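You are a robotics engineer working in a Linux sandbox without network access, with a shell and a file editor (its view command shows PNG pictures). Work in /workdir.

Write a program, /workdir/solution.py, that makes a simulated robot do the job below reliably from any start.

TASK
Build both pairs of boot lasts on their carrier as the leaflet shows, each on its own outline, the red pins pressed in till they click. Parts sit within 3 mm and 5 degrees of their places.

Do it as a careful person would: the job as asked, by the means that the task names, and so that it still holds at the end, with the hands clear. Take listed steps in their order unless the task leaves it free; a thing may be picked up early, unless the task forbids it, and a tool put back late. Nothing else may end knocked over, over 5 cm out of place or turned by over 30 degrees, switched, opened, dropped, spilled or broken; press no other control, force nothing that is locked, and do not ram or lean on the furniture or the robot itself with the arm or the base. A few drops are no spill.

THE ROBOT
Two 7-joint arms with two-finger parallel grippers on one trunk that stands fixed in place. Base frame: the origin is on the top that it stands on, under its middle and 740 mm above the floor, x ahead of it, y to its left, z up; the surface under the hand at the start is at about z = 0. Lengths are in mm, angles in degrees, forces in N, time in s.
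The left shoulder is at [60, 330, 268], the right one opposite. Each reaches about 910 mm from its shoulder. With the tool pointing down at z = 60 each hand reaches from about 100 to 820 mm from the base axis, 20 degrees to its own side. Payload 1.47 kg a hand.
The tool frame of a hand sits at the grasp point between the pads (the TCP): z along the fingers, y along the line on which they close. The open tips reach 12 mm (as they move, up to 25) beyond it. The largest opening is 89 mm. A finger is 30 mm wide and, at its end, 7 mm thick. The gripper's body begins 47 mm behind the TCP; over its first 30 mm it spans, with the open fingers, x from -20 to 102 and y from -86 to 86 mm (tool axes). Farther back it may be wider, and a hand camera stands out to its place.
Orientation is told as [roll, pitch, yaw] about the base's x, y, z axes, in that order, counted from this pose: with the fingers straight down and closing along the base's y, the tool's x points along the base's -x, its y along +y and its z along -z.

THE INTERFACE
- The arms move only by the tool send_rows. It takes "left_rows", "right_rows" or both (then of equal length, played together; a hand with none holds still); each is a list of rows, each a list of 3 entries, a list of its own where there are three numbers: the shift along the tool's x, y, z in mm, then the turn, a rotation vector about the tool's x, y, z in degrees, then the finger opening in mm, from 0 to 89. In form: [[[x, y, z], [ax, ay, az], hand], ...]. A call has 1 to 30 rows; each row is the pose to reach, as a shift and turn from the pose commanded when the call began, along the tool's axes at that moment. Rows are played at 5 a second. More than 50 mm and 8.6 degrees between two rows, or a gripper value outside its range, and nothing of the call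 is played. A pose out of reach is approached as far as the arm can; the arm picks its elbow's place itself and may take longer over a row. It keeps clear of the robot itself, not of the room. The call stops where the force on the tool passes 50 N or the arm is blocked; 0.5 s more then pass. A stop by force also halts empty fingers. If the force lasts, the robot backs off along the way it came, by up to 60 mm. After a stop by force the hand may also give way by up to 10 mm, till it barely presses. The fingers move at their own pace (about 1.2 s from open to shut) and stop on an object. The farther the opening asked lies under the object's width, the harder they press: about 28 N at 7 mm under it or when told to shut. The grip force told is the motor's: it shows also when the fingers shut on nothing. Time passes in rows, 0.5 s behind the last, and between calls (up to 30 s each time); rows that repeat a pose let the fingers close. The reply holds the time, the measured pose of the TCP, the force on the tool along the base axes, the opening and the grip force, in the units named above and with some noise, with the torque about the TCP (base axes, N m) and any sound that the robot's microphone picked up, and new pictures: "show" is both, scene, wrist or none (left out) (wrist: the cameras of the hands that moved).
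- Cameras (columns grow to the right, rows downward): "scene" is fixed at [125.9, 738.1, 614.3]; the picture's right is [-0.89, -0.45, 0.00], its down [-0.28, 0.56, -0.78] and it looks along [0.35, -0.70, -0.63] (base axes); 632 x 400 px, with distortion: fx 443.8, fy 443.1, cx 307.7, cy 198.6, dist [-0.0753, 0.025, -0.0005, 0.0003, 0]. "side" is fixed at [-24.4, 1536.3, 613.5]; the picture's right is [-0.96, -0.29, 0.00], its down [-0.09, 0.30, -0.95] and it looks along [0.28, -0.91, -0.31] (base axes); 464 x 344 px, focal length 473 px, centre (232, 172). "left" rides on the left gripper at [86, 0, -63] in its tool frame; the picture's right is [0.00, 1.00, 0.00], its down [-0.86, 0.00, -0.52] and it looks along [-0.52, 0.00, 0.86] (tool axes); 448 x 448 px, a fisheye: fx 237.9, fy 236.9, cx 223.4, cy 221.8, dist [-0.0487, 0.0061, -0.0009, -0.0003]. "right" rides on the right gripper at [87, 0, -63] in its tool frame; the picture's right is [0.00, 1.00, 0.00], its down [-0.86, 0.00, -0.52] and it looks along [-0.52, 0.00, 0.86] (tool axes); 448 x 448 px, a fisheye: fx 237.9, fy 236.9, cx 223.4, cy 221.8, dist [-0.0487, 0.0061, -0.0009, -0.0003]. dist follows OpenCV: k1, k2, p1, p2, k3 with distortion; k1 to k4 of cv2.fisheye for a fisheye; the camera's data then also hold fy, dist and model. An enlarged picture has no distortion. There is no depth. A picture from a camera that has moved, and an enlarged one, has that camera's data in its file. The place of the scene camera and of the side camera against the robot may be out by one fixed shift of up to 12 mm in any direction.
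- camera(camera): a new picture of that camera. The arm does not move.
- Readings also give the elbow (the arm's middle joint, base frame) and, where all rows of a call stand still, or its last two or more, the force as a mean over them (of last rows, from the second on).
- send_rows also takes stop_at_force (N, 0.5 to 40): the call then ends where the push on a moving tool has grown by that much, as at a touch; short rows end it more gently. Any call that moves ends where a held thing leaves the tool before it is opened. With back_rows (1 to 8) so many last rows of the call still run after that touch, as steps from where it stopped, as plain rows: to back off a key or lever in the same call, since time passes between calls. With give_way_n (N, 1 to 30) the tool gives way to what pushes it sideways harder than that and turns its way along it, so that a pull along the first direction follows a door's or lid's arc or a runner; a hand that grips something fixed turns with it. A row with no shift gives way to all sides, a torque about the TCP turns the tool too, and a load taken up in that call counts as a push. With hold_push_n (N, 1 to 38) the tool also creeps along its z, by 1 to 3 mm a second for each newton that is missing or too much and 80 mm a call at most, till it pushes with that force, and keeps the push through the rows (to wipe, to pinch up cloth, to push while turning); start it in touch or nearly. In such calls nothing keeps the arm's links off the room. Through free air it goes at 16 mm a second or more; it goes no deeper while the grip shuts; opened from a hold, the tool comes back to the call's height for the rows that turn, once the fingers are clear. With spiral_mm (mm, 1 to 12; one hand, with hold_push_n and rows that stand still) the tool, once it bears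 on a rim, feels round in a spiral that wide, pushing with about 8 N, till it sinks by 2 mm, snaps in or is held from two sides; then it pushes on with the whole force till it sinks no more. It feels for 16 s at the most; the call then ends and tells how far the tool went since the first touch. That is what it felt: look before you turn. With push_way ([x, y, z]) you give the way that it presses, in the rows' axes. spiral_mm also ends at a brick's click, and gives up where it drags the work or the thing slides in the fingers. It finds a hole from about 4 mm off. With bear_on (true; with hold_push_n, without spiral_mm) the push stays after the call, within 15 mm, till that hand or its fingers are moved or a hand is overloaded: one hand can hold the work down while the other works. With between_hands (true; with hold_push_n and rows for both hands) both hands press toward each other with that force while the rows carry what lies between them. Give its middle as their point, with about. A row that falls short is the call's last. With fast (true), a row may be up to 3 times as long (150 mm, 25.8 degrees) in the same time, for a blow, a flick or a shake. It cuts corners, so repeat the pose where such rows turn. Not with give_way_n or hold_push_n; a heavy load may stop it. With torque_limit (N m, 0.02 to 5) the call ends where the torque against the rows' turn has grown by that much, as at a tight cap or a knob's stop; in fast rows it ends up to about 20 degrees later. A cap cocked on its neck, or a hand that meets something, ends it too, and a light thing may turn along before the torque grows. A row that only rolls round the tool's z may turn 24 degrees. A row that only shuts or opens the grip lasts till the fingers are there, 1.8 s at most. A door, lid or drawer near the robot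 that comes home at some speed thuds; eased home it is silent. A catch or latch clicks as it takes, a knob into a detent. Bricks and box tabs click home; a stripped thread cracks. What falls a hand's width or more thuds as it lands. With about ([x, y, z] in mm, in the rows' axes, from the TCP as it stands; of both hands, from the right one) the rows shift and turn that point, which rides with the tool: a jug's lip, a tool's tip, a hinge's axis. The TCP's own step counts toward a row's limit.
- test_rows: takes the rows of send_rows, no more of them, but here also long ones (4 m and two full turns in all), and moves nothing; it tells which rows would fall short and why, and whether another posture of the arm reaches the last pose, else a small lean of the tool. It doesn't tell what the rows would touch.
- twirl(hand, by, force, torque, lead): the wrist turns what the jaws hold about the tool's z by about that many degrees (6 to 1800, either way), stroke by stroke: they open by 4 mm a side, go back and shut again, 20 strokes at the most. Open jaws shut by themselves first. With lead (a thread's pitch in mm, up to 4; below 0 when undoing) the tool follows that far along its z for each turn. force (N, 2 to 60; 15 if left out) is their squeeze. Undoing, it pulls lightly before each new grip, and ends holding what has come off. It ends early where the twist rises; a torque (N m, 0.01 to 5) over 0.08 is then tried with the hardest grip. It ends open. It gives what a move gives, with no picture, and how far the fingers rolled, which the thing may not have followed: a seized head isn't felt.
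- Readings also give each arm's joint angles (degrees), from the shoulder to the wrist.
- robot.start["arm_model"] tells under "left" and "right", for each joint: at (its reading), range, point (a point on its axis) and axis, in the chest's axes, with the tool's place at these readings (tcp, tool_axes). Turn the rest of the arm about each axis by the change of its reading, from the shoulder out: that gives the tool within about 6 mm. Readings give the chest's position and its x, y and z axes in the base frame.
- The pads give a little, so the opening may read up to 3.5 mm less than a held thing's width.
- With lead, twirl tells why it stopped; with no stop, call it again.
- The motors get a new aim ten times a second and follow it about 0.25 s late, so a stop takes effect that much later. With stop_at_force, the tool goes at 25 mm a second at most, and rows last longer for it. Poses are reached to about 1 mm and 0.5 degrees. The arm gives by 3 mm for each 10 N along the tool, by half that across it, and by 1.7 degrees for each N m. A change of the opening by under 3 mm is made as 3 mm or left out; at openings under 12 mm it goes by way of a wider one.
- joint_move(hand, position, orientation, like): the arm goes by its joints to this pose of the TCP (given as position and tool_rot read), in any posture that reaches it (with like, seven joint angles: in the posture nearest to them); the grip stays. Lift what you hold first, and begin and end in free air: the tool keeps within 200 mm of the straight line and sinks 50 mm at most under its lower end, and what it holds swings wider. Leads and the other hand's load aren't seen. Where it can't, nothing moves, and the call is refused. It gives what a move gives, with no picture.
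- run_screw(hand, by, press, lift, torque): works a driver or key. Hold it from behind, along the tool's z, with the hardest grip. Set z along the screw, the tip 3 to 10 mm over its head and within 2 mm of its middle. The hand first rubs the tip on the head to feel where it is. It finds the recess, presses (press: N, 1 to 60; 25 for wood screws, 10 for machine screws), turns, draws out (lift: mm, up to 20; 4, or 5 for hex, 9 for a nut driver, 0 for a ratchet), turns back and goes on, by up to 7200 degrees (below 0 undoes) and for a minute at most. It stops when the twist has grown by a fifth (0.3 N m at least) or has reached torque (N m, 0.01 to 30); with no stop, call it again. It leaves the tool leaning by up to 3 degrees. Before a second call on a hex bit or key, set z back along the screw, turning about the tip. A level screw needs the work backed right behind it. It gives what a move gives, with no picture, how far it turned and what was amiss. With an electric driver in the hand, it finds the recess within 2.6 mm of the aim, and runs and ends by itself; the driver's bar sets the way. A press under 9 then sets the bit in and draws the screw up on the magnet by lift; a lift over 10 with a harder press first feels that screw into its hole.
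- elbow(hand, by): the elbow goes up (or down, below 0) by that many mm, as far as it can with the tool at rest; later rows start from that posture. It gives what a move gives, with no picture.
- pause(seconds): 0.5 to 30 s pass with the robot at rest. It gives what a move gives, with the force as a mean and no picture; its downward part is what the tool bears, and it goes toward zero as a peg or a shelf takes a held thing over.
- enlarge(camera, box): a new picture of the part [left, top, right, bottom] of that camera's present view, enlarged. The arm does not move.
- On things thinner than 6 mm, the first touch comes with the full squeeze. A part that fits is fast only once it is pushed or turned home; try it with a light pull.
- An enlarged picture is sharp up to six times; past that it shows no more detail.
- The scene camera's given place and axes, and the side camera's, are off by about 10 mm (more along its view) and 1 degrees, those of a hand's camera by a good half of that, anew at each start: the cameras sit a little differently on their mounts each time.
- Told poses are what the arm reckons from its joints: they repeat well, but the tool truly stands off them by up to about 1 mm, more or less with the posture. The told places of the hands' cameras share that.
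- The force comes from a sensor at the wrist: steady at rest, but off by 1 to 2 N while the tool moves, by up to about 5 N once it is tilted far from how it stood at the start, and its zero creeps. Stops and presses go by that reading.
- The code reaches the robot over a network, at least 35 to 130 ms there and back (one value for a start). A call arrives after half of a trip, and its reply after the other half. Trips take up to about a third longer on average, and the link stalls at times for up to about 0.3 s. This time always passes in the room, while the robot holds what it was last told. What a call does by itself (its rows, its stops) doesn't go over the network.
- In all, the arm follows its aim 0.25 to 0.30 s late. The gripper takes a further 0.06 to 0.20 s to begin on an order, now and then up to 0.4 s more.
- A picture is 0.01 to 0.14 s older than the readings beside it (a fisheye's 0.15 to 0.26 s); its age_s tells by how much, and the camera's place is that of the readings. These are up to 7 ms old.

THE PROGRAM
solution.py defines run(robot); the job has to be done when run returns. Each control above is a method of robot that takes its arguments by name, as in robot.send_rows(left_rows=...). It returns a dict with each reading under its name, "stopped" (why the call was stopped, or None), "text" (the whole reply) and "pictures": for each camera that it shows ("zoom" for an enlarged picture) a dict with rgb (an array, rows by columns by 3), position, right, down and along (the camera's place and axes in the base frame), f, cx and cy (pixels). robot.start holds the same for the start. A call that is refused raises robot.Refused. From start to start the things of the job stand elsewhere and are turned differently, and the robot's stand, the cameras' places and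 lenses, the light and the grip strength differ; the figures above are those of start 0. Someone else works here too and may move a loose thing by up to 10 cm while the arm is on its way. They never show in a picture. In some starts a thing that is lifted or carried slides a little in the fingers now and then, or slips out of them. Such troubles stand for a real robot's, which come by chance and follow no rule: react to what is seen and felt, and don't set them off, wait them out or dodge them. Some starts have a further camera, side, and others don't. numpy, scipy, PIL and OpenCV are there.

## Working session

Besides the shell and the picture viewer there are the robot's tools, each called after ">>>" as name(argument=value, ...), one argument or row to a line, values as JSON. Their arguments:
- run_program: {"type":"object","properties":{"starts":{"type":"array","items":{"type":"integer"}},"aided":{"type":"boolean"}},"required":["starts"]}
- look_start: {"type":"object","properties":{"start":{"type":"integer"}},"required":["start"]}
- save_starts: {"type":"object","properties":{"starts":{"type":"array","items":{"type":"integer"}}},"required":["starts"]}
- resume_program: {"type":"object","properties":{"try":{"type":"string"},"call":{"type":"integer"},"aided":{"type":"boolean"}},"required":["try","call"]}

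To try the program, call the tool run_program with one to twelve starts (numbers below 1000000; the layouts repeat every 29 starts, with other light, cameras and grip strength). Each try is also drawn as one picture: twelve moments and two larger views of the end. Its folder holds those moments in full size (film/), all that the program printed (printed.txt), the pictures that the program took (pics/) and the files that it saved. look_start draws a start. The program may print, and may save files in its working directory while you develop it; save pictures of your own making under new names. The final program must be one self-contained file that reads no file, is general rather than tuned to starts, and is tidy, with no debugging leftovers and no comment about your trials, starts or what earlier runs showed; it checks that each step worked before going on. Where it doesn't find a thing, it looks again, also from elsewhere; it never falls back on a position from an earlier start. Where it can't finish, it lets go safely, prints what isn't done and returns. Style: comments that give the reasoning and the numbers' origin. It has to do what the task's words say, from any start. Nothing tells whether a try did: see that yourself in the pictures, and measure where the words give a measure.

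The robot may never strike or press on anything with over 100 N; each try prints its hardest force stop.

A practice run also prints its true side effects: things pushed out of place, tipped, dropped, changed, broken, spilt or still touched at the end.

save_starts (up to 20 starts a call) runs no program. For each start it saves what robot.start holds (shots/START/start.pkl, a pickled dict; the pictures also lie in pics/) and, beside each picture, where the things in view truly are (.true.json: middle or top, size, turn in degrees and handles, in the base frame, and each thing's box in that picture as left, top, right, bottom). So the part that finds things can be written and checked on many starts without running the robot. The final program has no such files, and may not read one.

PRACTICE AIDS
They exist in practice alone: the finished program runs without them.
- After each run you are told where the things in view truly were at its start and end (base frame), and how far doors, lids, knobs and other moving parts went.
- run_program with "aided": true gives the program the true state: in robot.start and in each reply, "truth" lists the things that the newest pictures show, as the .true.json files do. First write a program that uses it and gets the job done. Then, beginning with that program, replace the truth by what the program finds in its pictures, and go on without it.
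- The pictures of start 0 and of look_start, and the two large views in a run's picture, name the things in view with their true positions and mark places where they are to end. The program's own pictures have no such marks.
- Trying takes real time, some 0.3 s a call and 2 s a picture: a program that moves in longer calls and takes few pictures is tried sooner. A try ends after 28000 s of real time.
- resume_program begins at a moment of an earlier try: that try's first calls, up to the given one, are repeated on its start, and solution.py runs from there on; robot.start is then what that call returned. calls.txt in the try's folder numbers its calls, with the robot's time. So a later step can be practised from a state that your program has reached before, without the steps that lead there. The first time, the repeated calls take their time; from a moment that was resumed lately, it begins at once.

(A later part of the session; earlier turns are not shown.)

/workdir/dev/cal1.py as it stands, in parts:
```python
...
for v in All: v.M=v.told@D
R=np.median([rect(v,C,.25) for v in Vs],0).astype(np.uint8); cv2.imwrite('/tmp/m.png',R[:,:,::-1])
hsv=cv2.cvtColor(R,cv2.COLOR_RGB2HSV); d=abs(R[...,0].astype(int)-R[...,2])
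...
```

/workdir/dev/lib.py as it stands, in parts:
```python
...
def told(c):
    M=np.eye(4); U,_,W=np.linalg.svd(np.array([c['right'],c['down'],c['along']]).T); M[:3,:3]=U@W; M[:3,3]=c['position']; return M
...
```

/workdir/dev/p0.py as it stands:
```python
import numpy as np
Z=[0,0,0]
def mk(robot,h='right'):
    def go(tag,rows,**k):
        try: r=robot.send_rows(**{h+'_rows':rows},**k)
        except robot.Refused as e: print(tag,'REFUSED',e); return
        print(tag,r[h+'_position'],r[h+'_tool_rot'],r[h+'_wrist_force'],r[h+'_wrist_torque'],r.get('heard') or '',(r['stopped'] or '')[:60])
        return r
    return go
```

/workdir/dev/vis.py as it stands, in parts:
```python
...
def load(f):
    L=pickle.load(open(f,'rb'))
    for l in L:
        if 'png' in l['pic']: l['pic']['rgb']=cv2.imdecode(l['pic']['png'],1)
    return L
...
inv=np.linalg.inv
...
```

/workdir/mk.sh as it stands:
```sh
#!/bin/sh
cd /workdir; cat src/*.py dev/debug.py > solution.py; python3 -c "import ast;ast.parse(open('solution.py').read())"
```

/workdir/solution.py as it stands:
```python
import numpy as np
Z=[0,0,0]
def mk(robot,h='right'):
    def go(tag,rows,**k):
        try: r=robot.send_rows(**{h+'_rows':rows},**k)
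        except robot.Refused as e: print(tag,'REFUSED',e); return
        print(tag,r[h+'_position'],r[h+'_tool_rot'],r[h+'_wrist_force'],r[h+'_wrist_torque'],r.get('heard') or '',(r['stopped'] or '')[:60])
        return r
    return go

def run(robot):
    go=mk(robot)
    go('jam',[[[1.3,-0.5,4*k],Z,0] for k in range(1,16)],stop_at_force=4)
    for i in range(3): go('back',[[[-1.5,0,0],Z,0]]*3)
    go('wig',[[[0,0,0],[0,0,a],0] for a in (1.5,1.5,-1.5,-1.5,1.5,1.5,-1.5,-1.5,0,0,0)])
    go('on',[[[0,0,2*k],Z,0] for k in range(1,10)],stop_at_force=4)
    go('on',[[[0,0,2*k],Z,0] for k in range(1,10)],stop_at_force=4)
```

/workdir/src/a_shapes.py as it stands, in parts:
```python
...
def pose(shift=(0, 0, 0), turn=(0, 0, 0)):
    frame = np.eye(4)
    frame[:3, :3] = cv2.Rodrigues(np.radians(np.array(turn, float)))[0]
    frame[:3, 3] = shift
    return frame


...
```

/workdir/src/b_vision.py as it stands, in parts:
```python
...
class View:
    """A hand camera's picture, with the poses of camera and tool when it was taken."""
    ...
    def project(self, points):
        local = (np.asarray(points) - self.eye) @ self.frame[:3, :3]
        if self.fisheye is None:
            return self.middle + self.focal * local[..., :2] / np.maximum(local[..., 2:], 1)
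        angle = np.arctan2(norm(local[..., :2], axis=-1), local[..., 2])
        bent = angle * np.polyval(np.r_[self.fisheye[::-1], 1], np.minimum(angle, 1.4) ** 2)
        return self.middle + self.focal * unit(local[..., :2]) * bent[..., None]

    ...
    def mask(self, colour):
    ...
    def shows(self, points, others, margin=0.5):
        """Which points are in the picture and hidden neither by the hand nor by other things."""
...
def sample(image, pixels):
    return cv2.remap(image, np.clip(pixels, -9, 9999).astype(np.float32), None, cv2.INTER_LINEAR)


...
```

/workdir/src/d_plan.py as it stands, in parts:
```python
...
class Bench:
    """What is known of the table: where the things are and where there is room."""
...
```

>>> resume_program(
  try="019_start1",
  call=206,
)

```text
start 1: the program ran to its end; ended at 388 s after 7 calls; force stops 0; side effects: last fore is still touched; picture: runs/025_start1/film.png
truly, at the start (base frame, mm): last carrier middle [406.0, -1.0, 14.0], turned -79.0 degrees; yellow heel piece middle [443.0, 336.0, 42.0], turned 14.0 degrees; yellow left forepart middle [306.0, -269.0, 25.0], turned 12.0 degrees; yellow instep block middle [362.0, 216.0, 27.0], turned 14.0 degrees; yellow heel piece middle [530.0, -230.0, 42.0], turned 7.0 degrees; yellow right forepart middle [219.0, 298.0, 25.0], turned 9.0 degrees; yellow instep block middle [448.0, -352.0, 27.0], turned 7.0 degrees; blue heel piece middle [459.0, 233.0, 42.0], turned 12.0 degrees; blue left forepart middle [332.0, -373.0, 26.0], turned 10.0 degrees; blue instep block middle [343.0, 320.0, 27.0], turned 12.0 degrees; blue heel piece middle [544.0, -334.0, 42.0], turned 6.0 degrees; blue right forepart middle [245.0, 196.0, 26.0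], turned 8.0 degrees; blue instep block middle [431.0, -247.0, 27.0], turned 6.0 degrees; red lock pin middle [312.0, 261.0, 28.0], turned 101.0 degrees; red lock pin middle [401.0, 277.0, 28.0], turned 101.0 degrees; red lock pin middle [399.0, -307.0, 28.0], turned 99.0 degrees
truly, at the end (base frame, mm): last carrier middle [406.0, -1.0, 14.0], turned -79.0 degrees; yellow heel piece middle [342.0, 109.0, 49.0], turned 10.0 degrees; yellow left forepart middle [412.0, 120.0, 32.0], turned 10.0 degrees; yellow instep block middle [362.0, 216.0, 27.0], turned 14.0 degrees; yellow heel piece middle [357.0, 30.0, 49.0], turned 11.0 degrees; yellow right forepart middle [427.0, 44.0, 32.0], turned 10.0 degrees; yellow instep block middle [448.0, -352.0, 27.0], turned 7.0 degrees; blue heel piece middle [383.0, -127.0, 49.0], turned 10.0 degrees; blue left forepart middle [448.0, -36.0, 84.0], turned 11.0 degrees; blue instep block middle [343.0, 320.0, 27.0], turned 12.0 degrees; blue heel piece middle [368.0, -50.0, 49.0], turned 11.0 degrees; blue right forepart middle [245.0, 196.0, 26.0], turned 8.0 degrees; blue instep block middle [431.0, -247.0, 27.0], turned 6.0 degrees; red lock pin middle [312.0, 261.0, 28.0], turned 101.0 degrees; red lock pin middle [401.0, 277.0, 28.0], turned 101.0 degrees; red lock pin middle [399.0, -307.0, 28.0], turned 99.0 degrees
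jam [434.6, -37.2, 92.2] [-0.3, -0.4, -169.9] [0.6, -0.1, -0.1] [0.05, 0.02, -0.01]  stopped in row 7 (right hand): the force on the tool changed
back [433.6, -37.8, 92.4] [-0.3, -0.3, -169.9] [0.6, 0.0, -1.9] [0.06, -0.02, -0.02]  
back [432.4, -38.0, 93.3] [-0.3, -0.2, -169.9] [2.2, 0.5, -0.2] [0.03, -0.12, -0.02]  
back [432.0, -38.1, 93.7] [-0.3, 0.0, -170.0] [4.9, 0.3, -0.5] [0.06, -0.14, -0.02]  
wig [432.0, -37.8, 93.9] [-0.2, -0.2, -169.8] [4.3, 0.6, 0.8] [-0.01, -0.04, -0.01]  
on [432.2, -37.8, 93.4] [-0.3, -0.2, -169.8] [3.2, 1.0, -0.6] [0.05, -0.05, -0.06]  stopped in row 3 (right hand): the force on the tool changed
on [432.0, -37.8, 93.7] [-0.3, -0.2, -169.9] [3.5, 0.8, -0.6] [0.11, -0.03, -0.07]  stopped in row 4 (right hand): the force on the tool changed
```

```bash
cd /workdir && cat dev/p0.py > solution.py; cat >> solution.py <<'E'

def run(robot):
    go=mk(robot)
    go('pre',[[[0,0,4*k],Z,0] for k in range(1,5)],stop_at_force=4)
    r=go('jam',[[[1.4,-0.5,4*k],Z,0] for k in range(1,11)],stop_at_force=6)
    go('open',[[Z,Z,66]]*4)
    go('up',[[[0,0,-z],Z,66] for z in (15,30,45,45)])
    go('shut',[[[-14,0,0],Z,0]]*7)
    go('down',[[[0,0,z],Z,0] for z in list(range(4,17,4))+list(range(17,30))],stop_at_force=3)
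    for i in range(9):
        r=go('slant',[[[-1.5,0,2.5],Z,0]]*3)
        if r['right_wrist_force'][2]>32 or i>2 and r['right_wrist_force'][2]<3: break
    go('on',[[[0,0,2*k],Z,0] for k in range(1,25)],stop_at_force=12)
E
```

```text
(no output)
```

>>> resume_program(
  try="019_start1",
  call=206,
)

```text
start 1: the program ran to its end; ended at 395 s after 11 calls; force stops 0; side effects: last heel is still touched; picture: runs/026_start1/film.png
truly, at the start (base frame, mm): last carrier middle [406.0, -1.0, 14.0], turned -79.0 degrees; yellow heel piece middle [443.0, 336.0, 42.0], turned 14.0 degrees; yellow left forepart middle [306.0, -269.0, 25.0], turned 12.0 degrees; yellow instep block middle [362.0, 216.0, 27.0], turned 14.0 degrees; yellow heel piece middle [530.0, -230.0, 42.0], turned 7.0 degrees; yellow right forepart middle [219.0, 298.0, 25.0], turned 9.0 degrees; yellow instep block middle [448.0, -352.0, 27.0], turned 7.0 degrees; blue heel piece middle [459.0, 233.0, 42.0], turned 12.0 degrees; blue left forepart middle [332.0, -373.0, 26.0], turned 10.0 degrees; blue instep block middle [343.0, 320.0, 27.0], turned 12.0 degrees; blue heel piece middle [544.0, -334.0, 42.0], turned 6.0 degrees; blue right forepart middle [245.0, 196.0, 26.0], turned 8.0 degrees; blue instep block middle [431.0, -247.0, 27.0], turned 6.0 degrees; red lock pin middle [312.0, 261.0, 28.0], turned 101.0 degrees; red lock pin middle [401.0, 277.0, 28.0], turned 101.0 degrees; red lock pin middle [399.0, -307.0, 28.0], turned 99.0 degrees
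truly, at the end (base frame, mm): last carrier middle [406.0, -1.0, 14.0], turned -79.0 degrees; yellow heel piece middle [342.0, 109.0, 49.0], turned 10.0 degrees; yellow left forepart middle [412.0, 120.0, 32.0], turned 10.0 degrees; yellow instep block middle [362.0, 216.0, 27.0], turned 14.0 degrees; yellow heel piece middle [357.0, 30.0, 49.0], turned 11.0 degrees; yellow right forepart middle [427.0, 44.0, 32.0], turned 10.0 degrees; yellow instep block middle [448.0, -352.0, 27.0], turned 7.0 degrees; blue heel piece middle [383.0, -127.0, 49.0], turned 10.0 degrees; blue left forepart middle [451.0, -36.0, 47.0], turned 10.0 degrees; blue instep block middle [343.0, 320.0, 27.0], turned 12.0 degrees; blue heel piece middle [371.0, -48.0, 51.0], turned 10.0 degrees; blue right forepart middle [245.0, 196.0, 26.0], turned 8.0 degrees; blue instep block middle [431.0, -247.0, 27.0], turned 6.0 degrees; red lock pin middle [312.0, 261.0, 28.0], turned 101.0 degrees; red lock pin middle [401.0, 277.0, 28.0], turned 101.0 degrees; red lock pin middle [399.0, -307.0, 28.0], turned 99.0 degrees
pre [433.4, -37.7, 93.1] [-0.2, -0.5, -169.9] [-0.1, -0.2, -1.1] [0.04, 0.02, 0.0]  
jam [433.9, -37.1, 80.0] [-0.2, -0.4, -169.9] [0.1, -0.4, -1.5] [0.05, 0.01, 0.0]  stopped in row 5 (right hand): the force on the tool changed
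open [434.2, -36.9, 80.1] [-0.2, -0.4, -169.9] [0.2, -0.3, 0.4] [0.05, 0.04, 0.0]  
up [434.6, -37.1, 125.0] [-0.2, -0.4, -169.9] [0.3, 0.1, 0.2] [-0.01, 0.04, -0.01]  
shut [420.6, -40.0, 125.0] [-0.3, -0.4, -169.9] [0.4, -0.1, 0.5] [0.01, 0.07, 0.0]  
down [420.8, -39.9, 106.9] [-0.2, -0.4, -169.9] [0.7, -0.3, 0.8] [0.03, 0.08, -0.01]  stopped in row 9 (right hand): the force on the tool changed
slant [420.2, -40.1, 105.2] [-0.3, -0.4, -169.9] [1.2, 0.0, 3.5] [0.02, 0.07, -0.02]  
slant [417.7, -40.0, 101.7] [-0.2, -0.4, -169.9] [0.5, -0.3, 0.2] [0.05, -0.03, 0.0]  
slant [416.9, -40.0, 100.4] [-0.3, -0.4, -169.9] [0.9, 0.3, 2.9] [0.0, 0.05, -0.01]  
slant [414.8, -41.0, 97.8] [-0.3, -0.4, -169.9] [0.7, 0.5, 2.3] [0.03, 0.02, -0.01]  
on [417.9, -40.7, 96.9] [-0.2, -0.4, -169.9] [0.7, -0.3, 0.5] [0.01, 0.0, 0.0]  stopped in row 5 (right hand): the force on the tool changed
```

```bash
cd /workdir && cat dev/p0.py > solution.py; cat >> solution.py <<'E'

def run(robot):
    go=mk(robot)
    go('pre',[[[0,0,4*k],Z,0] for k in range(1,5)],stop_at_force=4)
    r=go('jam',[[[1.4,-0.5,4*k],Z,0] for k in range(1,11)],stop_at_force=6)
    for b,d in ((4,4),(6,8),(8,12)):
        go('slant',[[[-b*k/3,0,d*k/3],Z,0] for k in (1,2,3,3,3)])
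        r=go('fwd',[[[b-2,0,-d/2],Z,0]]*3)
        r=go('on',[[[0,0,2*k],Z,0] for k in range(1,8)],stop_at_force=4)
        if not r['stopped']: break
E
```

```text
(no output)
```

>>> resume_program(
  try="019_start1",
  call=206,
)

```text
start 1: the program ran to its end; ended at 393 s after 11 calls; force stops 0; side effects: last fore is still touched; picture: runs/027_start1/film.png
truly, at the start (base frame, mm): last carrier middle [406.0, -1.0, 14.0], turned -79.0 degrees; yellow heel piece middle [443.0, 336.0, 42.0], turned 14.0 degrees; yellow left forepart middle [306.0, -269.0, 25.0], turned 12.0 degrees; yellow instep block middle [362.0, 216.0, 27.0], turned 14.0 degrees; yellow heel piece middle [530.0, -230.0, 42.0], turned 7.0 degrees; yellow right forepart middle [219.0, 298.0, 25.0], turned 9.0 degrees; yellow instep block middle [448.0, -352.0, 27.0], turned 7.0 degrees; blue heel piece middle [459.0, 233.0, 42.0], turned 12.0 degrees; blue left forepart middle [332.0, -373.0, 26.0], turned 10.0 degrees; blue instep block middle [343.0, 320.0, 27.0], turned 12.0 degrees; blue heel piece middle [544.0, -334.0, 42.0], turned 6.0 degrees; blue right forepart middle [245.0, 196.0, 26.0], turned 8.0 degrees; blue instep block middle [431.0, -247.0, 27.0], turned 6.0 degrees; red lock pin middle [312.0, 261.0, 28.0], turned 101.0 degrees; red lock pin middle [401.0, 277.0, 28.0], turned 101.0 degrees; red lock pin middle [399.0, -307.0, 28.0], turned 99.0 degrees
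truly, at the end (base frame, mm): last carrier middle [406.0, -1.0, 14.0], turned -79.0 degrees; yellow heel piece middle [342.0, 109.0, 49.0], turned 10.0 degrees; yellow left forepart middle [412.0, 120.0, 32.0], turned 10.0 degrees; yellow instep block middle [362.0, 216.0, 27.0], turned 14.0 degrees; yellow heel piece middle [357.0, 30.0, 49.0], turned 11.0 degrees; yellow right forepart middle [427.0, 44.0, 32.0], turned 10.0 degrees; yellow instep block middle [448.0, -352.0, 27.0], turned 7.0 degrees; blue heel piece middle [383.0, -127.0, 49.0], turned 10.0 degrees; blue left forepart middle [455.0, -35.0, 63.0], turned 11.0 degrees; blue instep block middle [343.0, 320.0, 27.0], turned 12.0 degrees; blue heel piece middle [373.0, -48.0, 53.0], turned 11.0 degrees; blue right forepart middle [245.0, 196.0, 26.0], turned 8.0 degrees; blue instep block middle [431.0, -247.0, 27.0], turned 6.0 degrees; red lock pin middle [312.0, 261.0, 28.0], turned 101.0 degrees; red lock pin middle [401.0, 277.0, 28.0], turned 101.0 degrees; red lock pin middle [399.0, -307.0, 28.0], turned 99.0 degrees
pre [433.4, -37.7, 93.1] [-0.2, -0.5, -169.9] [-0.1, -0.2, -1.1] [0.04, 0.02, 0.0]  
jam [433.9, -37.1, 80.0] [-0.2, -0.4, -169.9] [0.1, -0.4, -1.5] [0.05, 0.01, 0.0]  stopped in row 5 (right hand): the force on the tool changed
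slant [433.5, -37.2, 79.9] [-0.4, 0.0, -170.0] [3.2, -0.7, 3.6] [0.04, 0.0, 0.01]  
fwd [433.5, -37.2, 79.7] [-0.4, -0.2, -169.9] [2.7, 0.6, 1.8] [0.08, -0.02, -0.03]  
on [435.7, -37.1, 76.9] [-0.6, 0.1, -170.1] [1.8, 0.5, -0.8] [0.07, -0.1, -0.04]  stopped in row 5 (right hand): the force on the tool changed
slant [435.9, -37.0, 75.8] [-0.7, 1.0, -170.2] [7.9, -0.6, 7.4] [0.02, -0.17, 0.07]  
fwd [436.1, -36.8, 75.8] [-0.6, 0.5, -170.1] [4.0, -0.1, 2.2] [0.06, -0.16, 0.02]  
on [436.7, -36.9, 74.8] [-0.8, 0.5, -170.2] [1.1, 0.1, -0.1] [0.03, -0.03, -0.02]  stopped in row 3 (right hand): the force on the tool changed
slant [437.0, -36.6, 72.9] [-1.1, 1.8, -170.3] [8.2, -1.1, 12.1] [0.07, -0.21, 0.1]  
fwd [437.3, -36.4, 72.8] [-0.9, 1.0, -170.2] [4.3, -0.4, 3.2] [0.09, -0.14, 0.04]  
on [437.3, -36.5, 73.4] [-0.9, 0.8, -170.3] [3.6, 1.3, -0.8] [0.02, -0.1, -0.05]  stopped in row 2 (right hand): the force on the tool changed
```

```bash
cd /workdir && cat dev/p0.py > solution.py; cat >> solution.py <<'E'

def run(robot):
    go=mk(robot)
    go('pre',[[[0,0,4*k],Z,0] for k in range(1,5)],stop_at_force=4)
    r=go('jam',[[[1.4,-0.5,4*k],Z,0] for k in range(1,11)],stop_at_force=6)
    z0=r['right_position'][2]
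    for F in (5,10,15,20,25,30):
        r=go(f'slant{F}',[[Z,Z,0]]*6,hold_push_n=F,push_way=[-.75,0,.66])
        if r['right_position'][2]<z0-5: break
E
```

```text
(no output)
```

>>> resume_program(
  try="019_start1",
  call=206,
)

```text
start 1: the program ran to its end; ended at 392 s after 8 calls; force stops 0; side effects: last fore is still touched; picture: runs/028_start1/film.png
truly, at the start (base frame, mm): last carrier middle [406.0, -1.0, 14.0], turned -79.0 degrees; yellow heel piece middle [443.0, 336.0, 42.0], turned 14.0 degrees; yellow left forepart middle [306.0, -269.0, 25.0], turned 12.0 degrees; yellow instep block middle [362.0, 216.0, 27.0], turned 14.0 degrees; yellow heel piece middle [530.0, -230.0, 42.0], turned 7.0 degrees; yellow right forepart middle [219.0, 298.0, 25.0], turned 9.0 degrees; yellow instep block middle [448.0, -352.0, 27.0], turned 7.0 degrees; blue heel piece middle [459.0, 233.0, 42.0], turned 12.0 degrees; blue left forepart middle [332.0, -373.0, 26.0], turned 10.0 degrees; blue instep block middle [343.0, 320.0, 27.0], turned 12.0 degrees; blue heel piece middle [544.0, -334.0, 42.0], turned 6.0 degrees; blue right forepart middle [245.0, 196.0, 26.0], turned 8.0 degrees; blue instep block middle [431.0, -247.0, 27.0], turned 6.0 degrees; red lock pin middle [312.0, 261.0, 28.0], turned 101.0 degrees; red lock pin middle [401.0, 277.0, 28.0], turned 101.0 degrees; red lock pin middle [399.0, -307.0, 28.0], turned 99.0 degrees
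truly, at the end (base frame, mm): last carrier middle [406.0, -1.0, 14.0], turned -80.0 degrees; yellow heel piece middle [342.0, 109.0, 49.0], turned 10.0 degrees; yellow left forepart middle [412.0, 120.0, 32.0], turned 10.0 degrees; yellow instep block middle [362.0, 216.0, 27.0], turned 14.0 degrees; yellow heel piece middle [357.0, 30.0, 49.0], turned 11.0 degrees; yellow right forepart middle [427.0, 44.0, 32.0], turned 10.0 degrees; yellow instep block middle [448.0, -352.0, 27.0], turned 7.0 degrees; blue heel piece middle [382.0, -127.0, 49.0], turned 10.0 degrees; blue left forepart middle [448.0, -36.0, 72.0], turned 11.0 degrees; blue instep block middle [343.0, 320.0, 27.0], turned 12.0 degrees; blue heel piece middle [368.0, -49.0, 49.0], turned 11.0 degrees; blue right forepart middle [245.0, 196.0, 26.0], turned 8.0 degrees; blue instep block middle [431.0, -247.0, 27.0], turned 6.0 degrees; red lock pin middle [312.0, 261.0, 28.0], turned 101.0 degrees; red lock pin middle [401.0, 277.0, 28.0], turned 101.0 degrees; red lock pin middle [399.0, -307.0, 28.0], turned 99.0 degrees
pre [433.3, -37.8, 93.0] [-0.2, -0.5, -169.9] [-0.2, 0.0, -1.1] [0.03, 0.0, -0.01]  
jam [433.7, -37.1, 81.5] [-0.3, -0.3, -169.7] [-0.2, -0.5, -1.0] [0.02, 0.05, 0.0]  stopped in row 5 (right hand): the force on the tool changed
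slant5 [433.0, -37.4, 81.7] [-0.4, 0.2, -169.9] [2.9, -0.4, 2.4] [0.01, -0.04, -0.01]  
slant10 [432.1, -37.6, 81.6] [-0.6, 0.7, -169.9] [6.6, 0.5, 6.6] [0.04, -0.13, 0.01]  
slant15 [431.7, -37.8, 81.6] [-0.7, 1.3, -170.0] [9.8, 0.3, 9.6] [0.03, -0.27, 0.04]  
slant20 [431.4, -37.8, 81.4] [-0.8, 1.8, -170.1] [13.6, 0.2, 12.8] [0.05, -0.37, 0.08]  
slant25 [430.8, -37.8, 80.8] [-1.0, 2.5, -170.3] [18.5, 0.9, 14.4] [0.07, -0.49, 0.07]  
slant30 [430.2, -37.4, 80.4] [-1.4, 3.1, -170.6] [22.3, 2.9, 18.3] [0.19, -0.65, -0.07]
```

```bash
cd /workdir && cat dev/p0.py > solution.py; cat >> solution.py <<'E'

def run(robot):
    go=mk(robot)
    go('pre',[[[0,0,4*k],Z,0] for k in range(1,5)],stop_at_force=4)
    r=go('jam',[[[1.4,-0.5,4*k],Z,0] for k in range(1,11)],stop_at_force=6)
    go('open',[[Z,Z,66]]*4)
    go('up',[[[0,0,-z],Z,66] for z in (15,30,45,45)])
    go('shut',[[[-16,0,0],[0,4,0],0]]*7)
    r=go('down',[[[-.07*z,0,z],Z,0] for z in list(range(4,13,4))+list(np.arange(13,25,.5))],stop_at_force=1.5)
    z0=r['right_position'][2]
    for F in (5,10,15,20,25,30):
        r=go(f'slant{F}',[[Z,Z,0]]*6,hold_push_n=F,push_way=[-.55,0,.83])
        if r['right_position'][2]<z0-8: break
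    go('up',[[[0,0,-z],Z,0] for z in (15,30,45,45)])
E
```

```text
(no output)
```

>>> resume_program(
  try="019_start1",
  call=206,
)

```text
start 1: the program ran to its end; ended at 395 s after 9 calls; force stops 0; side effects: none; picture: runs/029_start1/film.png
truly, at the start (base frame, mm): last carrier middle [406.0, -1.0, 14.0], turned -79.0 degrees; yellow heel piece middle [443.0, 336.0, 42.0], turned 14.0 degrees; yellow left forepart middle [306.0, -269.0, 25.0], turned 12.0 degrees; yellow instep block middle [362.0, 216.0, 27.0], turned 14.0 degrees; yellow heel piece middle [530.0, -230.0, 42.0], turned 7.0 degrees; yellow right forepart middle [219.0, 298.0, 25.0], turned 9.0 degrees; yellow instep block middle [448.0, -352.0, 27.0], turned 7.0 degrees; blue heel piece middle [459.0, 233.0, 42.0], turned 12.0 degrees; blue left forepart middle [332.0, -373.0, 26.0], turned 10.0 degrees; blue instep block middle [343.0, 320.0, 27.0], turned 12.0 degrees; blue heel piece middle [544.0, -334.0, 42.0], turned 6.0 degrees; blue right forepart middle [245.0, 196.0, 26.0], turned 8.0 degrees; blue instep block middle [431.0, -247.0, 27.0], turned 6.0 degrees; red lock pin middle [312.0, 261.0, 28.0], turned 101.0 degrees; red lock pin middle [401.0, 277.0, 28.0], turned 101.0 degrees; red lock pin middle [399.0, -307.0, 28.0], turned 99.0 degrees
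truly, at the end (base frame, mm): last carrier middle [406.0, -1.0, 14.0], turned -79.0 degrees; yellow heel piece middle [342.0, 109.0, 49.0], turned 10.0 degrees; yellow left forepart middle [412.0, 120.0, 32.0], turned 10.0 degrees; yellow instep block middle [362.0, 216.0, 27.0], turned 14.0 degrees; yellow heel piece middle [357.0, 30.0, 49.0], turned 11.0 degrees; yellow right forepart middle [427.0, 44.0, 32.0], turned 10.0 degrees; yellow instep block middle [448.0, -352.0, 27.0], turned 7.0 degrees; blue heel piece middle [383.0, -127.0, 49.0], turned 10.0 degrees; blue left forepart middle [454.0, -36.0, 54.0], turned 11.0 degrees; blue instep block middle [343.0, 320.0, 27.0], turned 12.0 degrees; blue heel piece middle [373.0, -48.0, 53.0], turned 10.0 degrees; blue right forepart middle [245.0, 196.0, 26.0], turned 8.0 degrees; blue instep block middle [431.0, -247.0, 27.0], turned 6.0 degrees; red lock pin middle [312.0, 261.0, 28.0], turned 101.0 degrees; red lock pin middle [401.0, 277.0, 28.0], turned 101.0 degrees; red lock pin middle [399.0, -307.0, 28.0], turned 99.0 degrees
pre [433.3, -37.8, 93.0] [-0.2, -0.5, -169.9] [-0.2, 0.0, -1.1] [0.03, 0.0, -0.01]  
jam [433.7, -37.1, 81.5] [-0.3, -0.3, -169.7] [-0.2, -0.5, -1.0] [0.02, 0.05, 0.0]  stopped in row 5 (right hand): the force on the tool changed
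open [434.2, -36.9, 81.8] [-0.3, -0.3, -169.7] [0.1, 0.0, 0.4] [0.0, 0.02, -0.01]  
up [434.3, -37.3, 126.8] [-0.3, -0.3, -169.7] [0.3, -0.3, 0.0] [0.04, 0.06, -0.01]  
shut [418.6, -41.0, 126.5] [-0.2, 3.8, -169.8] [0.1, 0.0, 0.3] [0.01, 0.04, -0.01]  
down [419.4, -40.1, 109.3] [-0.1, 3.8, -169.8] [0.2, -0.3, 0.8] [0.03, 0.01, 0.0]  stopped in row 16 (right hand): the force on the tool change
slant5 [416.5, -40.9, 104.9] [-0.2, 3.7, -169.8] [0.7, 0.2, 1.3] [0.0, 0.02, -0.01]  
slant10 [413.4, -40.8, 101.0] [-0.2, 3.9, -169.9] [1.2, -1.9, 8.7] [-0.09, 0.15, 0.02]  
up [408.5, -42.4, 140.7] [-0.1, 3.8, -169.8] [-0.1, -0.1, -0.1] [0.02, -0.01, -0.01]
```

```bash
cd /workdir && cat dev/p0.py > solution.py; cat >> solution.py <<'E'

def run(robot):
    go=mk(robot)
    go('pre',[[[0,0,4*k],Z,0] for k in range(1,5)],stop_at_force=4)
    r=go('jam',[[[1.4,-0.5,4*k],Z,0] for k in range(1,11)],stop_at_force=6)
    z0=r['right_position'][2]
    for F,a in ((8,0),(8,3),(12,3),(16,3),(20,3)):
        r=go(f'slant{F}',[[Z,[w*1.5,a*min(k/3,1),w*2],0] for k,w in enumerate((0,0,0,0,1,1,-1,-1,1,1,-1,-1,0,0))],hold_push_n=F,push_way=[-.7,0,.7],about=[0,0,10])
        if r['right_position'][2]<z0-5: break
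E
```

```text
(no output)
```

>>> resume_program(
  try="019_start1",
  call=206,
)

```text
start 1: the program ran to its end; ended at 398 s after 7 calls; force stops 0; side effects: last fore is still touched; picture: runs/030_start1/film.png
truly, at the start (base frame, mm): last carrier middle [406.0, -1.0, 14.0], turned -79.0 degrees; yellow heel piece middle [443.0, 336.0, 42.0], turned 14.0 degrees; yellow left forepart middle [306.0, -269.0, 25.0], turned 12.0 degrees; yellow instep block middle [362.0, 216.0, 27.0], turned 14.0 degrees; yellow heel piece middle [530.0, -230.0, 42.0], turned 7.0 degrees; yellow right forepart middle [219.0, 298.0, 25.0], turned 9.0 degrees; yellow instep block middle [448.0, -352.0, 27.0], turned 7.0 degrees; blue heel piece middle [459.0, 233.0, 42.0], turned 12.0 degrees; blue left forepart middle [332.0, -373.0, 26.0], turned 10.0 degrees; blue instep block middle [343.0, 320.0, 27.0], turned 12.0 degrees; blue heel piece middle [544.0, -334.0, 42.0], turned 6.0 degrees; blue right forepart middle [245.0, 196.0, 26.0], turned 8.0 degrees; blue instep block middle [431.0, -247.0, 27.0], turned 6.0 degrees; red lock pin middle [312.0, 261.0, 28.0], turned 101.0 degrees; red lock pin middle [401.0, 277.0, 28.0], turned 101.0 degrees; red lock pin middle [399.0, -307.0, 28.0], turned 99.0 degrees
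truly, at the end (base frame, mm): last carrier middle [406.0, -1.0, 14.0], turned -80.0 degrees; yellow heel piece middle [342.0, 109.0, 49.0], turned 10.0 degrees; yellow left forepart middle [412.0, 120.0, 32.0], turned 10.0 degrees; yellow instep block middle [362.0, 216.0, 27.0], turned 14.0 degrees; yellow heel piece middle [357.0, 30.0, 49.0], turned 11.0 degrees; yellow right forepart middle [427.0, 44.0, 32.0], turned 10.0 degrees; yellow instep block middle [448.0, -352.0, 27.0], turned 7.0 degrees; blue heel piece middle [382.0, -127.0, 49.0], turned 10.0 degrees; blue left forepart middle [449.0, -33.0, 67.0], turned 12.0 degrees; blue instep block middle [343.0, 320.0, 27.0], turned 12.0 degrees; blue heel piece middle [369.0, -49.0, 50.0], turned 12.0 degrees; blue right forepart middle [245.0, 196.0, 26.0], turned 8.0 degrees; blue instep block middle [431.0, -247.0, 27.0], turned 6.0 degrees; red lock pin middle [312.0, 261.0, 28.0], turned 101.0 degrees; red lock pin middle [401.0, 277.0, 28.0], turned 101.0 degrees; red lock pin middle [399.0, -307.0, 28.0], turned 99.0 degrees
pre [433.4, -37.7, 93.1] [-0.2, -0.5, -169.9] [-0.1, -0.2, -1.1] [0.04, 0.02, 0.0]  
jam [433.9, -37.1, 80.0] [-0.2, -0.4, -169.9] [0.1, -0.4, -1.5] [0.05, 0.01, 0.0]  stopped in row 5 (right hand): the force on the tool changed
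slant8 [432.9, -37.5, 78.9] [-0.4, 0.6, -169.6] [5.2, 0.5, 4.8] [-0.05, -0.13, 0.0]  
slant8 [431.3, -37.8, 78.0] [-0.4, 3.6, -169.8] [4.5, 0.7, 4.9] [-0.05, -0.16, 0.0]  
slant12 [429.8, -37.7, 76.1] [-0.6, 7.0, -170.0] [8.2, 1.3, 7.3] [0.02, -0.24, 0.03]  
slant16 [427.8, -37.1, 75.1] [-0.8, 10.5, -170.1] [11.5, 1.1, 10.0] [0.17, -0.29, 0.02]  
slant20 [426.9, -36.4, 72.8] [-1.4, 13.8, -170.3] [13.1, 3.0, 13.4] [0.24, -0.31, -0.05]
```

```bash
cd /workdir && ./mk.sh; cat dev/lib.py; cat > dev/w1.py <<'E'
from lib import *
import pickle
for s in range(0,29):
    d=pickle.load(open(f'../shots/{s}/start.pkl','rb'))
    print(s,d['left_position'],d['left_tool_rot'],d['right_position'],d['right_tool_rot'],np.round(d['pictures']['scene']['position']),list(d['pictures']))
E
cd dev; python3 w1.py
```

```text
# loads the program's pieces for offline tests
import sys,glob,pickle,time,re
sys.path.insert(0,'/workdir/dev')
for _f in sorted(glob.glob('/workdir/src/*.py')): exec(compile(open(_f).read(),_f,'exec'))
from vis import load,mont
np.set_printoptions(precision=2,suppress=True,linewidth=170)
def told(c):
    M=np.eye(4); U,_,W=np.linalg.svd(np.array([c['right'],c['down'],c['along']]).T); M[:3,:3]=U@W; M[:3,3]=c['position']; return M
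def oldview(l,D):
    tool=np.eye(4); tool[:3,3],tool[:3,:3]=l['pose']
    v=View(l['pic'],tool,inv(tool)@told(l['pic'])@D,l['w']); v.tag=l['tag']; return v
def overlay(v,things,others=(),sc=1,im=None,col=(255,0,255)):
    if im is None: im=cv2.resize(v.rgb,None,fx=sc,fy=sc,interpolation=cv2.INTER_CUBIC)
    for t in things:
        p,w=visible_edges(v,t.shape,t.frame,[o for o in list(things)+list(others) if o is not t])
        for u in (v.project(moved(t.frame,p))+.5)*sc-.5: cv2.circle(im,tuple((u*16).round().astype(int).tolist()),12,col,-1,cv2.LINE_AA,4)
    return im
SH={c:[Piece('heel piece',c),Piece('instep block',c),Piece('forepart',c,'left'),Piece('forepart',c,'right')] for c in('yellow','blue')}; SH['red']=[Pin()]
CAR=Carrier()
def desc(f): return f"{f[:3,3]} yaw {heading(f):.1f} tilt {tilt(f):.1f}"
0 [415.7, 202.9, 286.8] [0.0, 0.0, 0.0] [414.2, -206.6, 246.3] [0.0, 0.0, 0.0] [126. 738. 614.] ['scene', 'right', 'left', 'side']
1 [368.9, 130.6, 311.5] [0.0, 0.0, 0.0] [412.6, -210.0, 278.9] [0.0, 0.0, 0.0] [  811. -1078.  1280.] ['scene', 'right', 'left', 'side']
2 [462.0, -29.3, 249.3] [-0.1, 0.0, 0.0] [403.0, -505.2, 269.2] [0.0, 0.1, -0.1] [  313. -1199.  1401.] ['scene', 'right', 'left', 'side']
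3 [381.0, 88.9, 327.0] [0.0, 0.0, 0.0] [392.7, -244.3, 314.1] [-0.1, -0.1, 0.2] [ 574. -452.  873.] ['scene', 'right', 'left', 'side']
4 [385.6, 70.7, 314.4] [0.0, 0.0, 0.0] [444.9, -268.4, 270.5] [0.0, 0.0, 0.0] [595. 544. 683.] ['scene', 'right', 'left', 'side']
5 [385.8, 65.4, 307.6] [0.0, 0.0, -0.1] [373.1, -273.7, 309.1] [0.0, 0.0, 0.0] [154. 655. 625.] ['scene', 'right', 'left', 'side']
6 [381.5, 85.4, 325.4] [0.0, 0.0, -0.2] [435.8, -266.5, 248.1] [0.0, 0.0, -0.1] [564. 542. 730.] ['scene', 'right', 'left', 'side']
7 [389.4, -40.4, 291.3] [0.0, 0.0, 0.0] [68.7, -730.4, 242.3] [0.0, 0.0, 0.1] [  370. -1030.   760.] ['scene', 'right', 'left', 'side']
8 [381.4, 89.9, 288.3] [0.0, 0.0, 0.1] [420.7, -310.2, 264.2] [0.1, 0.0, 0.1] [ 700. -542.  766.] ['scene', 'right', 'left', 'side']
9 [476.2, 119.6, 252.9] [0.0, 0.0, 0.0] [399.8, -232.7, 317.5] [0.1, 0.0, 0.0] [ 660. -483.  813.] ['scene', 'right', 'left', 'side']
10 [364.4, 142.7, 313.9] [0.0, 0.0, -0.1] [427.6, -174.9, 249.2] [0.1, 0.1, -0.2] [ 606. 1031.  747.] ['scene', 'right', 'left', 'side']
11 [385.9, 67.5, 339.8] [0.0, 0.0, 0.0] [447.9, -387.2, 241.2] [0.1, 0.0, 0.0] [ 446. -828. 1082.] ['scene', 'right', 'left', 'side']
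12 [462.8, -4.7, 296.0] [0.0, 0.0, 0.0] [454.0, -375.9, 288.9] [-0.1, 0.1, 0.1] [419. 899. 838.] ['scene', 'right', 'left', 'side']
13 [460.8, -43.4, 249.1] [0.0, 0.0, -0.1] [67.8, -730.0, 276.6] [0.2, 0.0, 0.0] [  276. -1082.  1187.] ['scene', 'right', 'left', 'side']
14 [364.0, 144.1, 316.7] [0.0, 0.0, 0.0] [359.1, -155.9, 326.7] [0.0, 0.0, 0.1] [579. 613. 686.] ['scene', 'right', 'left', 'side']
15 [446.1, 123.9, 272.7] [0.0, 0.0, 0.0] [451.1, -314.1, 259.1] [-0.2, 0.0, -0.3] [ -66. -399.  802.] ['scene', 'right', 'left', 'side']
16 [446.2, 123.9, 258.5] [0.0, 0.0, 0.0] [403.6, -226.1, 310.5] [0.0, 0.0, 0.0] [ 718. -487.  784.] ['scene', 'right', 'left', 'side']
17 [378.1, 102.2, 325.6] [0.0, 0.0, 0.0] [414.6, -336.6, 298.6] [-0.1, -0.1, -0.1] [207. 680. 625.] ['scene', 'right', 'left', 'side']
18 [383.0, 81.3, 321.0] [0.0, 0.0, 0.0] [465.4, -302.4, 253.5] [0.0, 0.0, 0.0] [  -1. -451.  798.] ['scene', 'right', 'left', 'side']
19 [381.8, 87.5, 308.2] [0.0, 0.0, 0.0] [443.6, -316.2, 240.8] [0.0, 0.0, 0.0] [219. 620. 702.] ['scene', 'right', 'left', 'side']
20 [423.8, 184.0, 255.5] [0.0, 0.2, -0.1] [399.9, -232.5, 265.6] [0.0, 0.0, 0.0] [-112.  315.  810.] ['scene', 'right', 'left', 'side']
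21 [441.4, 138.7, 250.6] [0.0, 0.0, 0.1] [476.6, -335.7, 242.6] [0.0, 0.0, -0.1] [  59. -475.  837.] ['scene', 'right', 'left', 'side']
22 [462.4, 20.4, 347.9] [0.0, 0.0, 0.0] [419.4, -483.8, 256.6] [0.0, 0.0, 0.0] [238. 580. 598.] ['scene', 'right', 'left', 'side']
23 [378.7, 98.3, 334.1] [-0.1, 0.0, 0.0] [496.7, -282.0, 248.9] [0.0, 0.0, 0.0] [356. 668. 657.] ['scene', 'right', 'left', 'side']
24 [527.1, -24.9, 265.5] [0.0, 0.0, 0.0] [185.4, -710.2, 326.3] [-0.1, 0.1, -0.1] [  415. -1047.   650.] ['scene', 'right', 'left', 'side']
25 [458.6, 63.1, 217.6] [0.0, 0.0, 0.3] [371.2, -339.1, 308.4] [0.0, 0.0, 0.0] [-163. -502.  754.] ['scene', 'right', 'left', 'side']
26 [462.3, 27.4, 314.2] [0.0, -0.1, 0.1] [427.1, -382.9, 302.1] [0.1, 0.0, 0.0] [240. 584. 630.] ['scene', 'right', 'left', 'side']
27 [442.6, 135.9, 241.8] [0.0, 0.0, 0.0] [440.3, -141.6, 292.6] [0.0, 0.0, 0.0] [ 155. -639.  660.] ['scene', 'right', 'left', 'side']
28 [375.8, 109.8, 322.9] [0.0, 0.0, 0.0] [393.0, -244.2, 333.9] [0.0, 0.0, 0.0] [160. 624. 765.] ['scene', 'right', 'left', 'side']
```

```bash
cd /workdir/dev && cat > w1.py <<'E'
from lib import *
def startview(d,side):
    L=d['pictures'][side]
    turn=Rotation.from_euler("xyz",d[side+'_tool_rot'],degrees=True)
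    tool=pose(d[side+'_position'],turn.as_rotvec(degrees=True))@pose(turn=(0,180,0))
    grey=np.median(L["rgb"][-53:-13,150:300],axis=(0,1))+1
    return View(L,tool,inv(tool)@told(L),88.7,grey.min()/grey)
if __name__=='__main__':
  ims=[]
  for s in range(0,48):
    d=pickle.load(open(f'../shots/{s}/start.pkl','rb'))
    G=Bench.GRID; bare=np.zeros(G.shape[:2],bool); seen=bare.copy()
    for side in('left','right'):
        v=startview(d,side); sh=v.shows(G.reshape(-1,3),[]).reshape(bare.shape)
        bare|=(sample(v.mask('green'),v.project(G))>0)&sh; seen|=sh
    im=np.dstack([seen*70,seen*70+bare*150,seen*70]).astype(np.uint8)[::-1,::-1].copy()
    cv2.putText(im,str(s),(2,115),0,.5,(255,255,255)); im[0]=255; im[:,0]=255; ims.append(im)
  cv2.imwrite('/tmp/m.png',np.vstack([np.hstack(ims[i:i+8]) for i in range(0,48,8)]))
E
python3 w1.py
```

```text
(no output)
```

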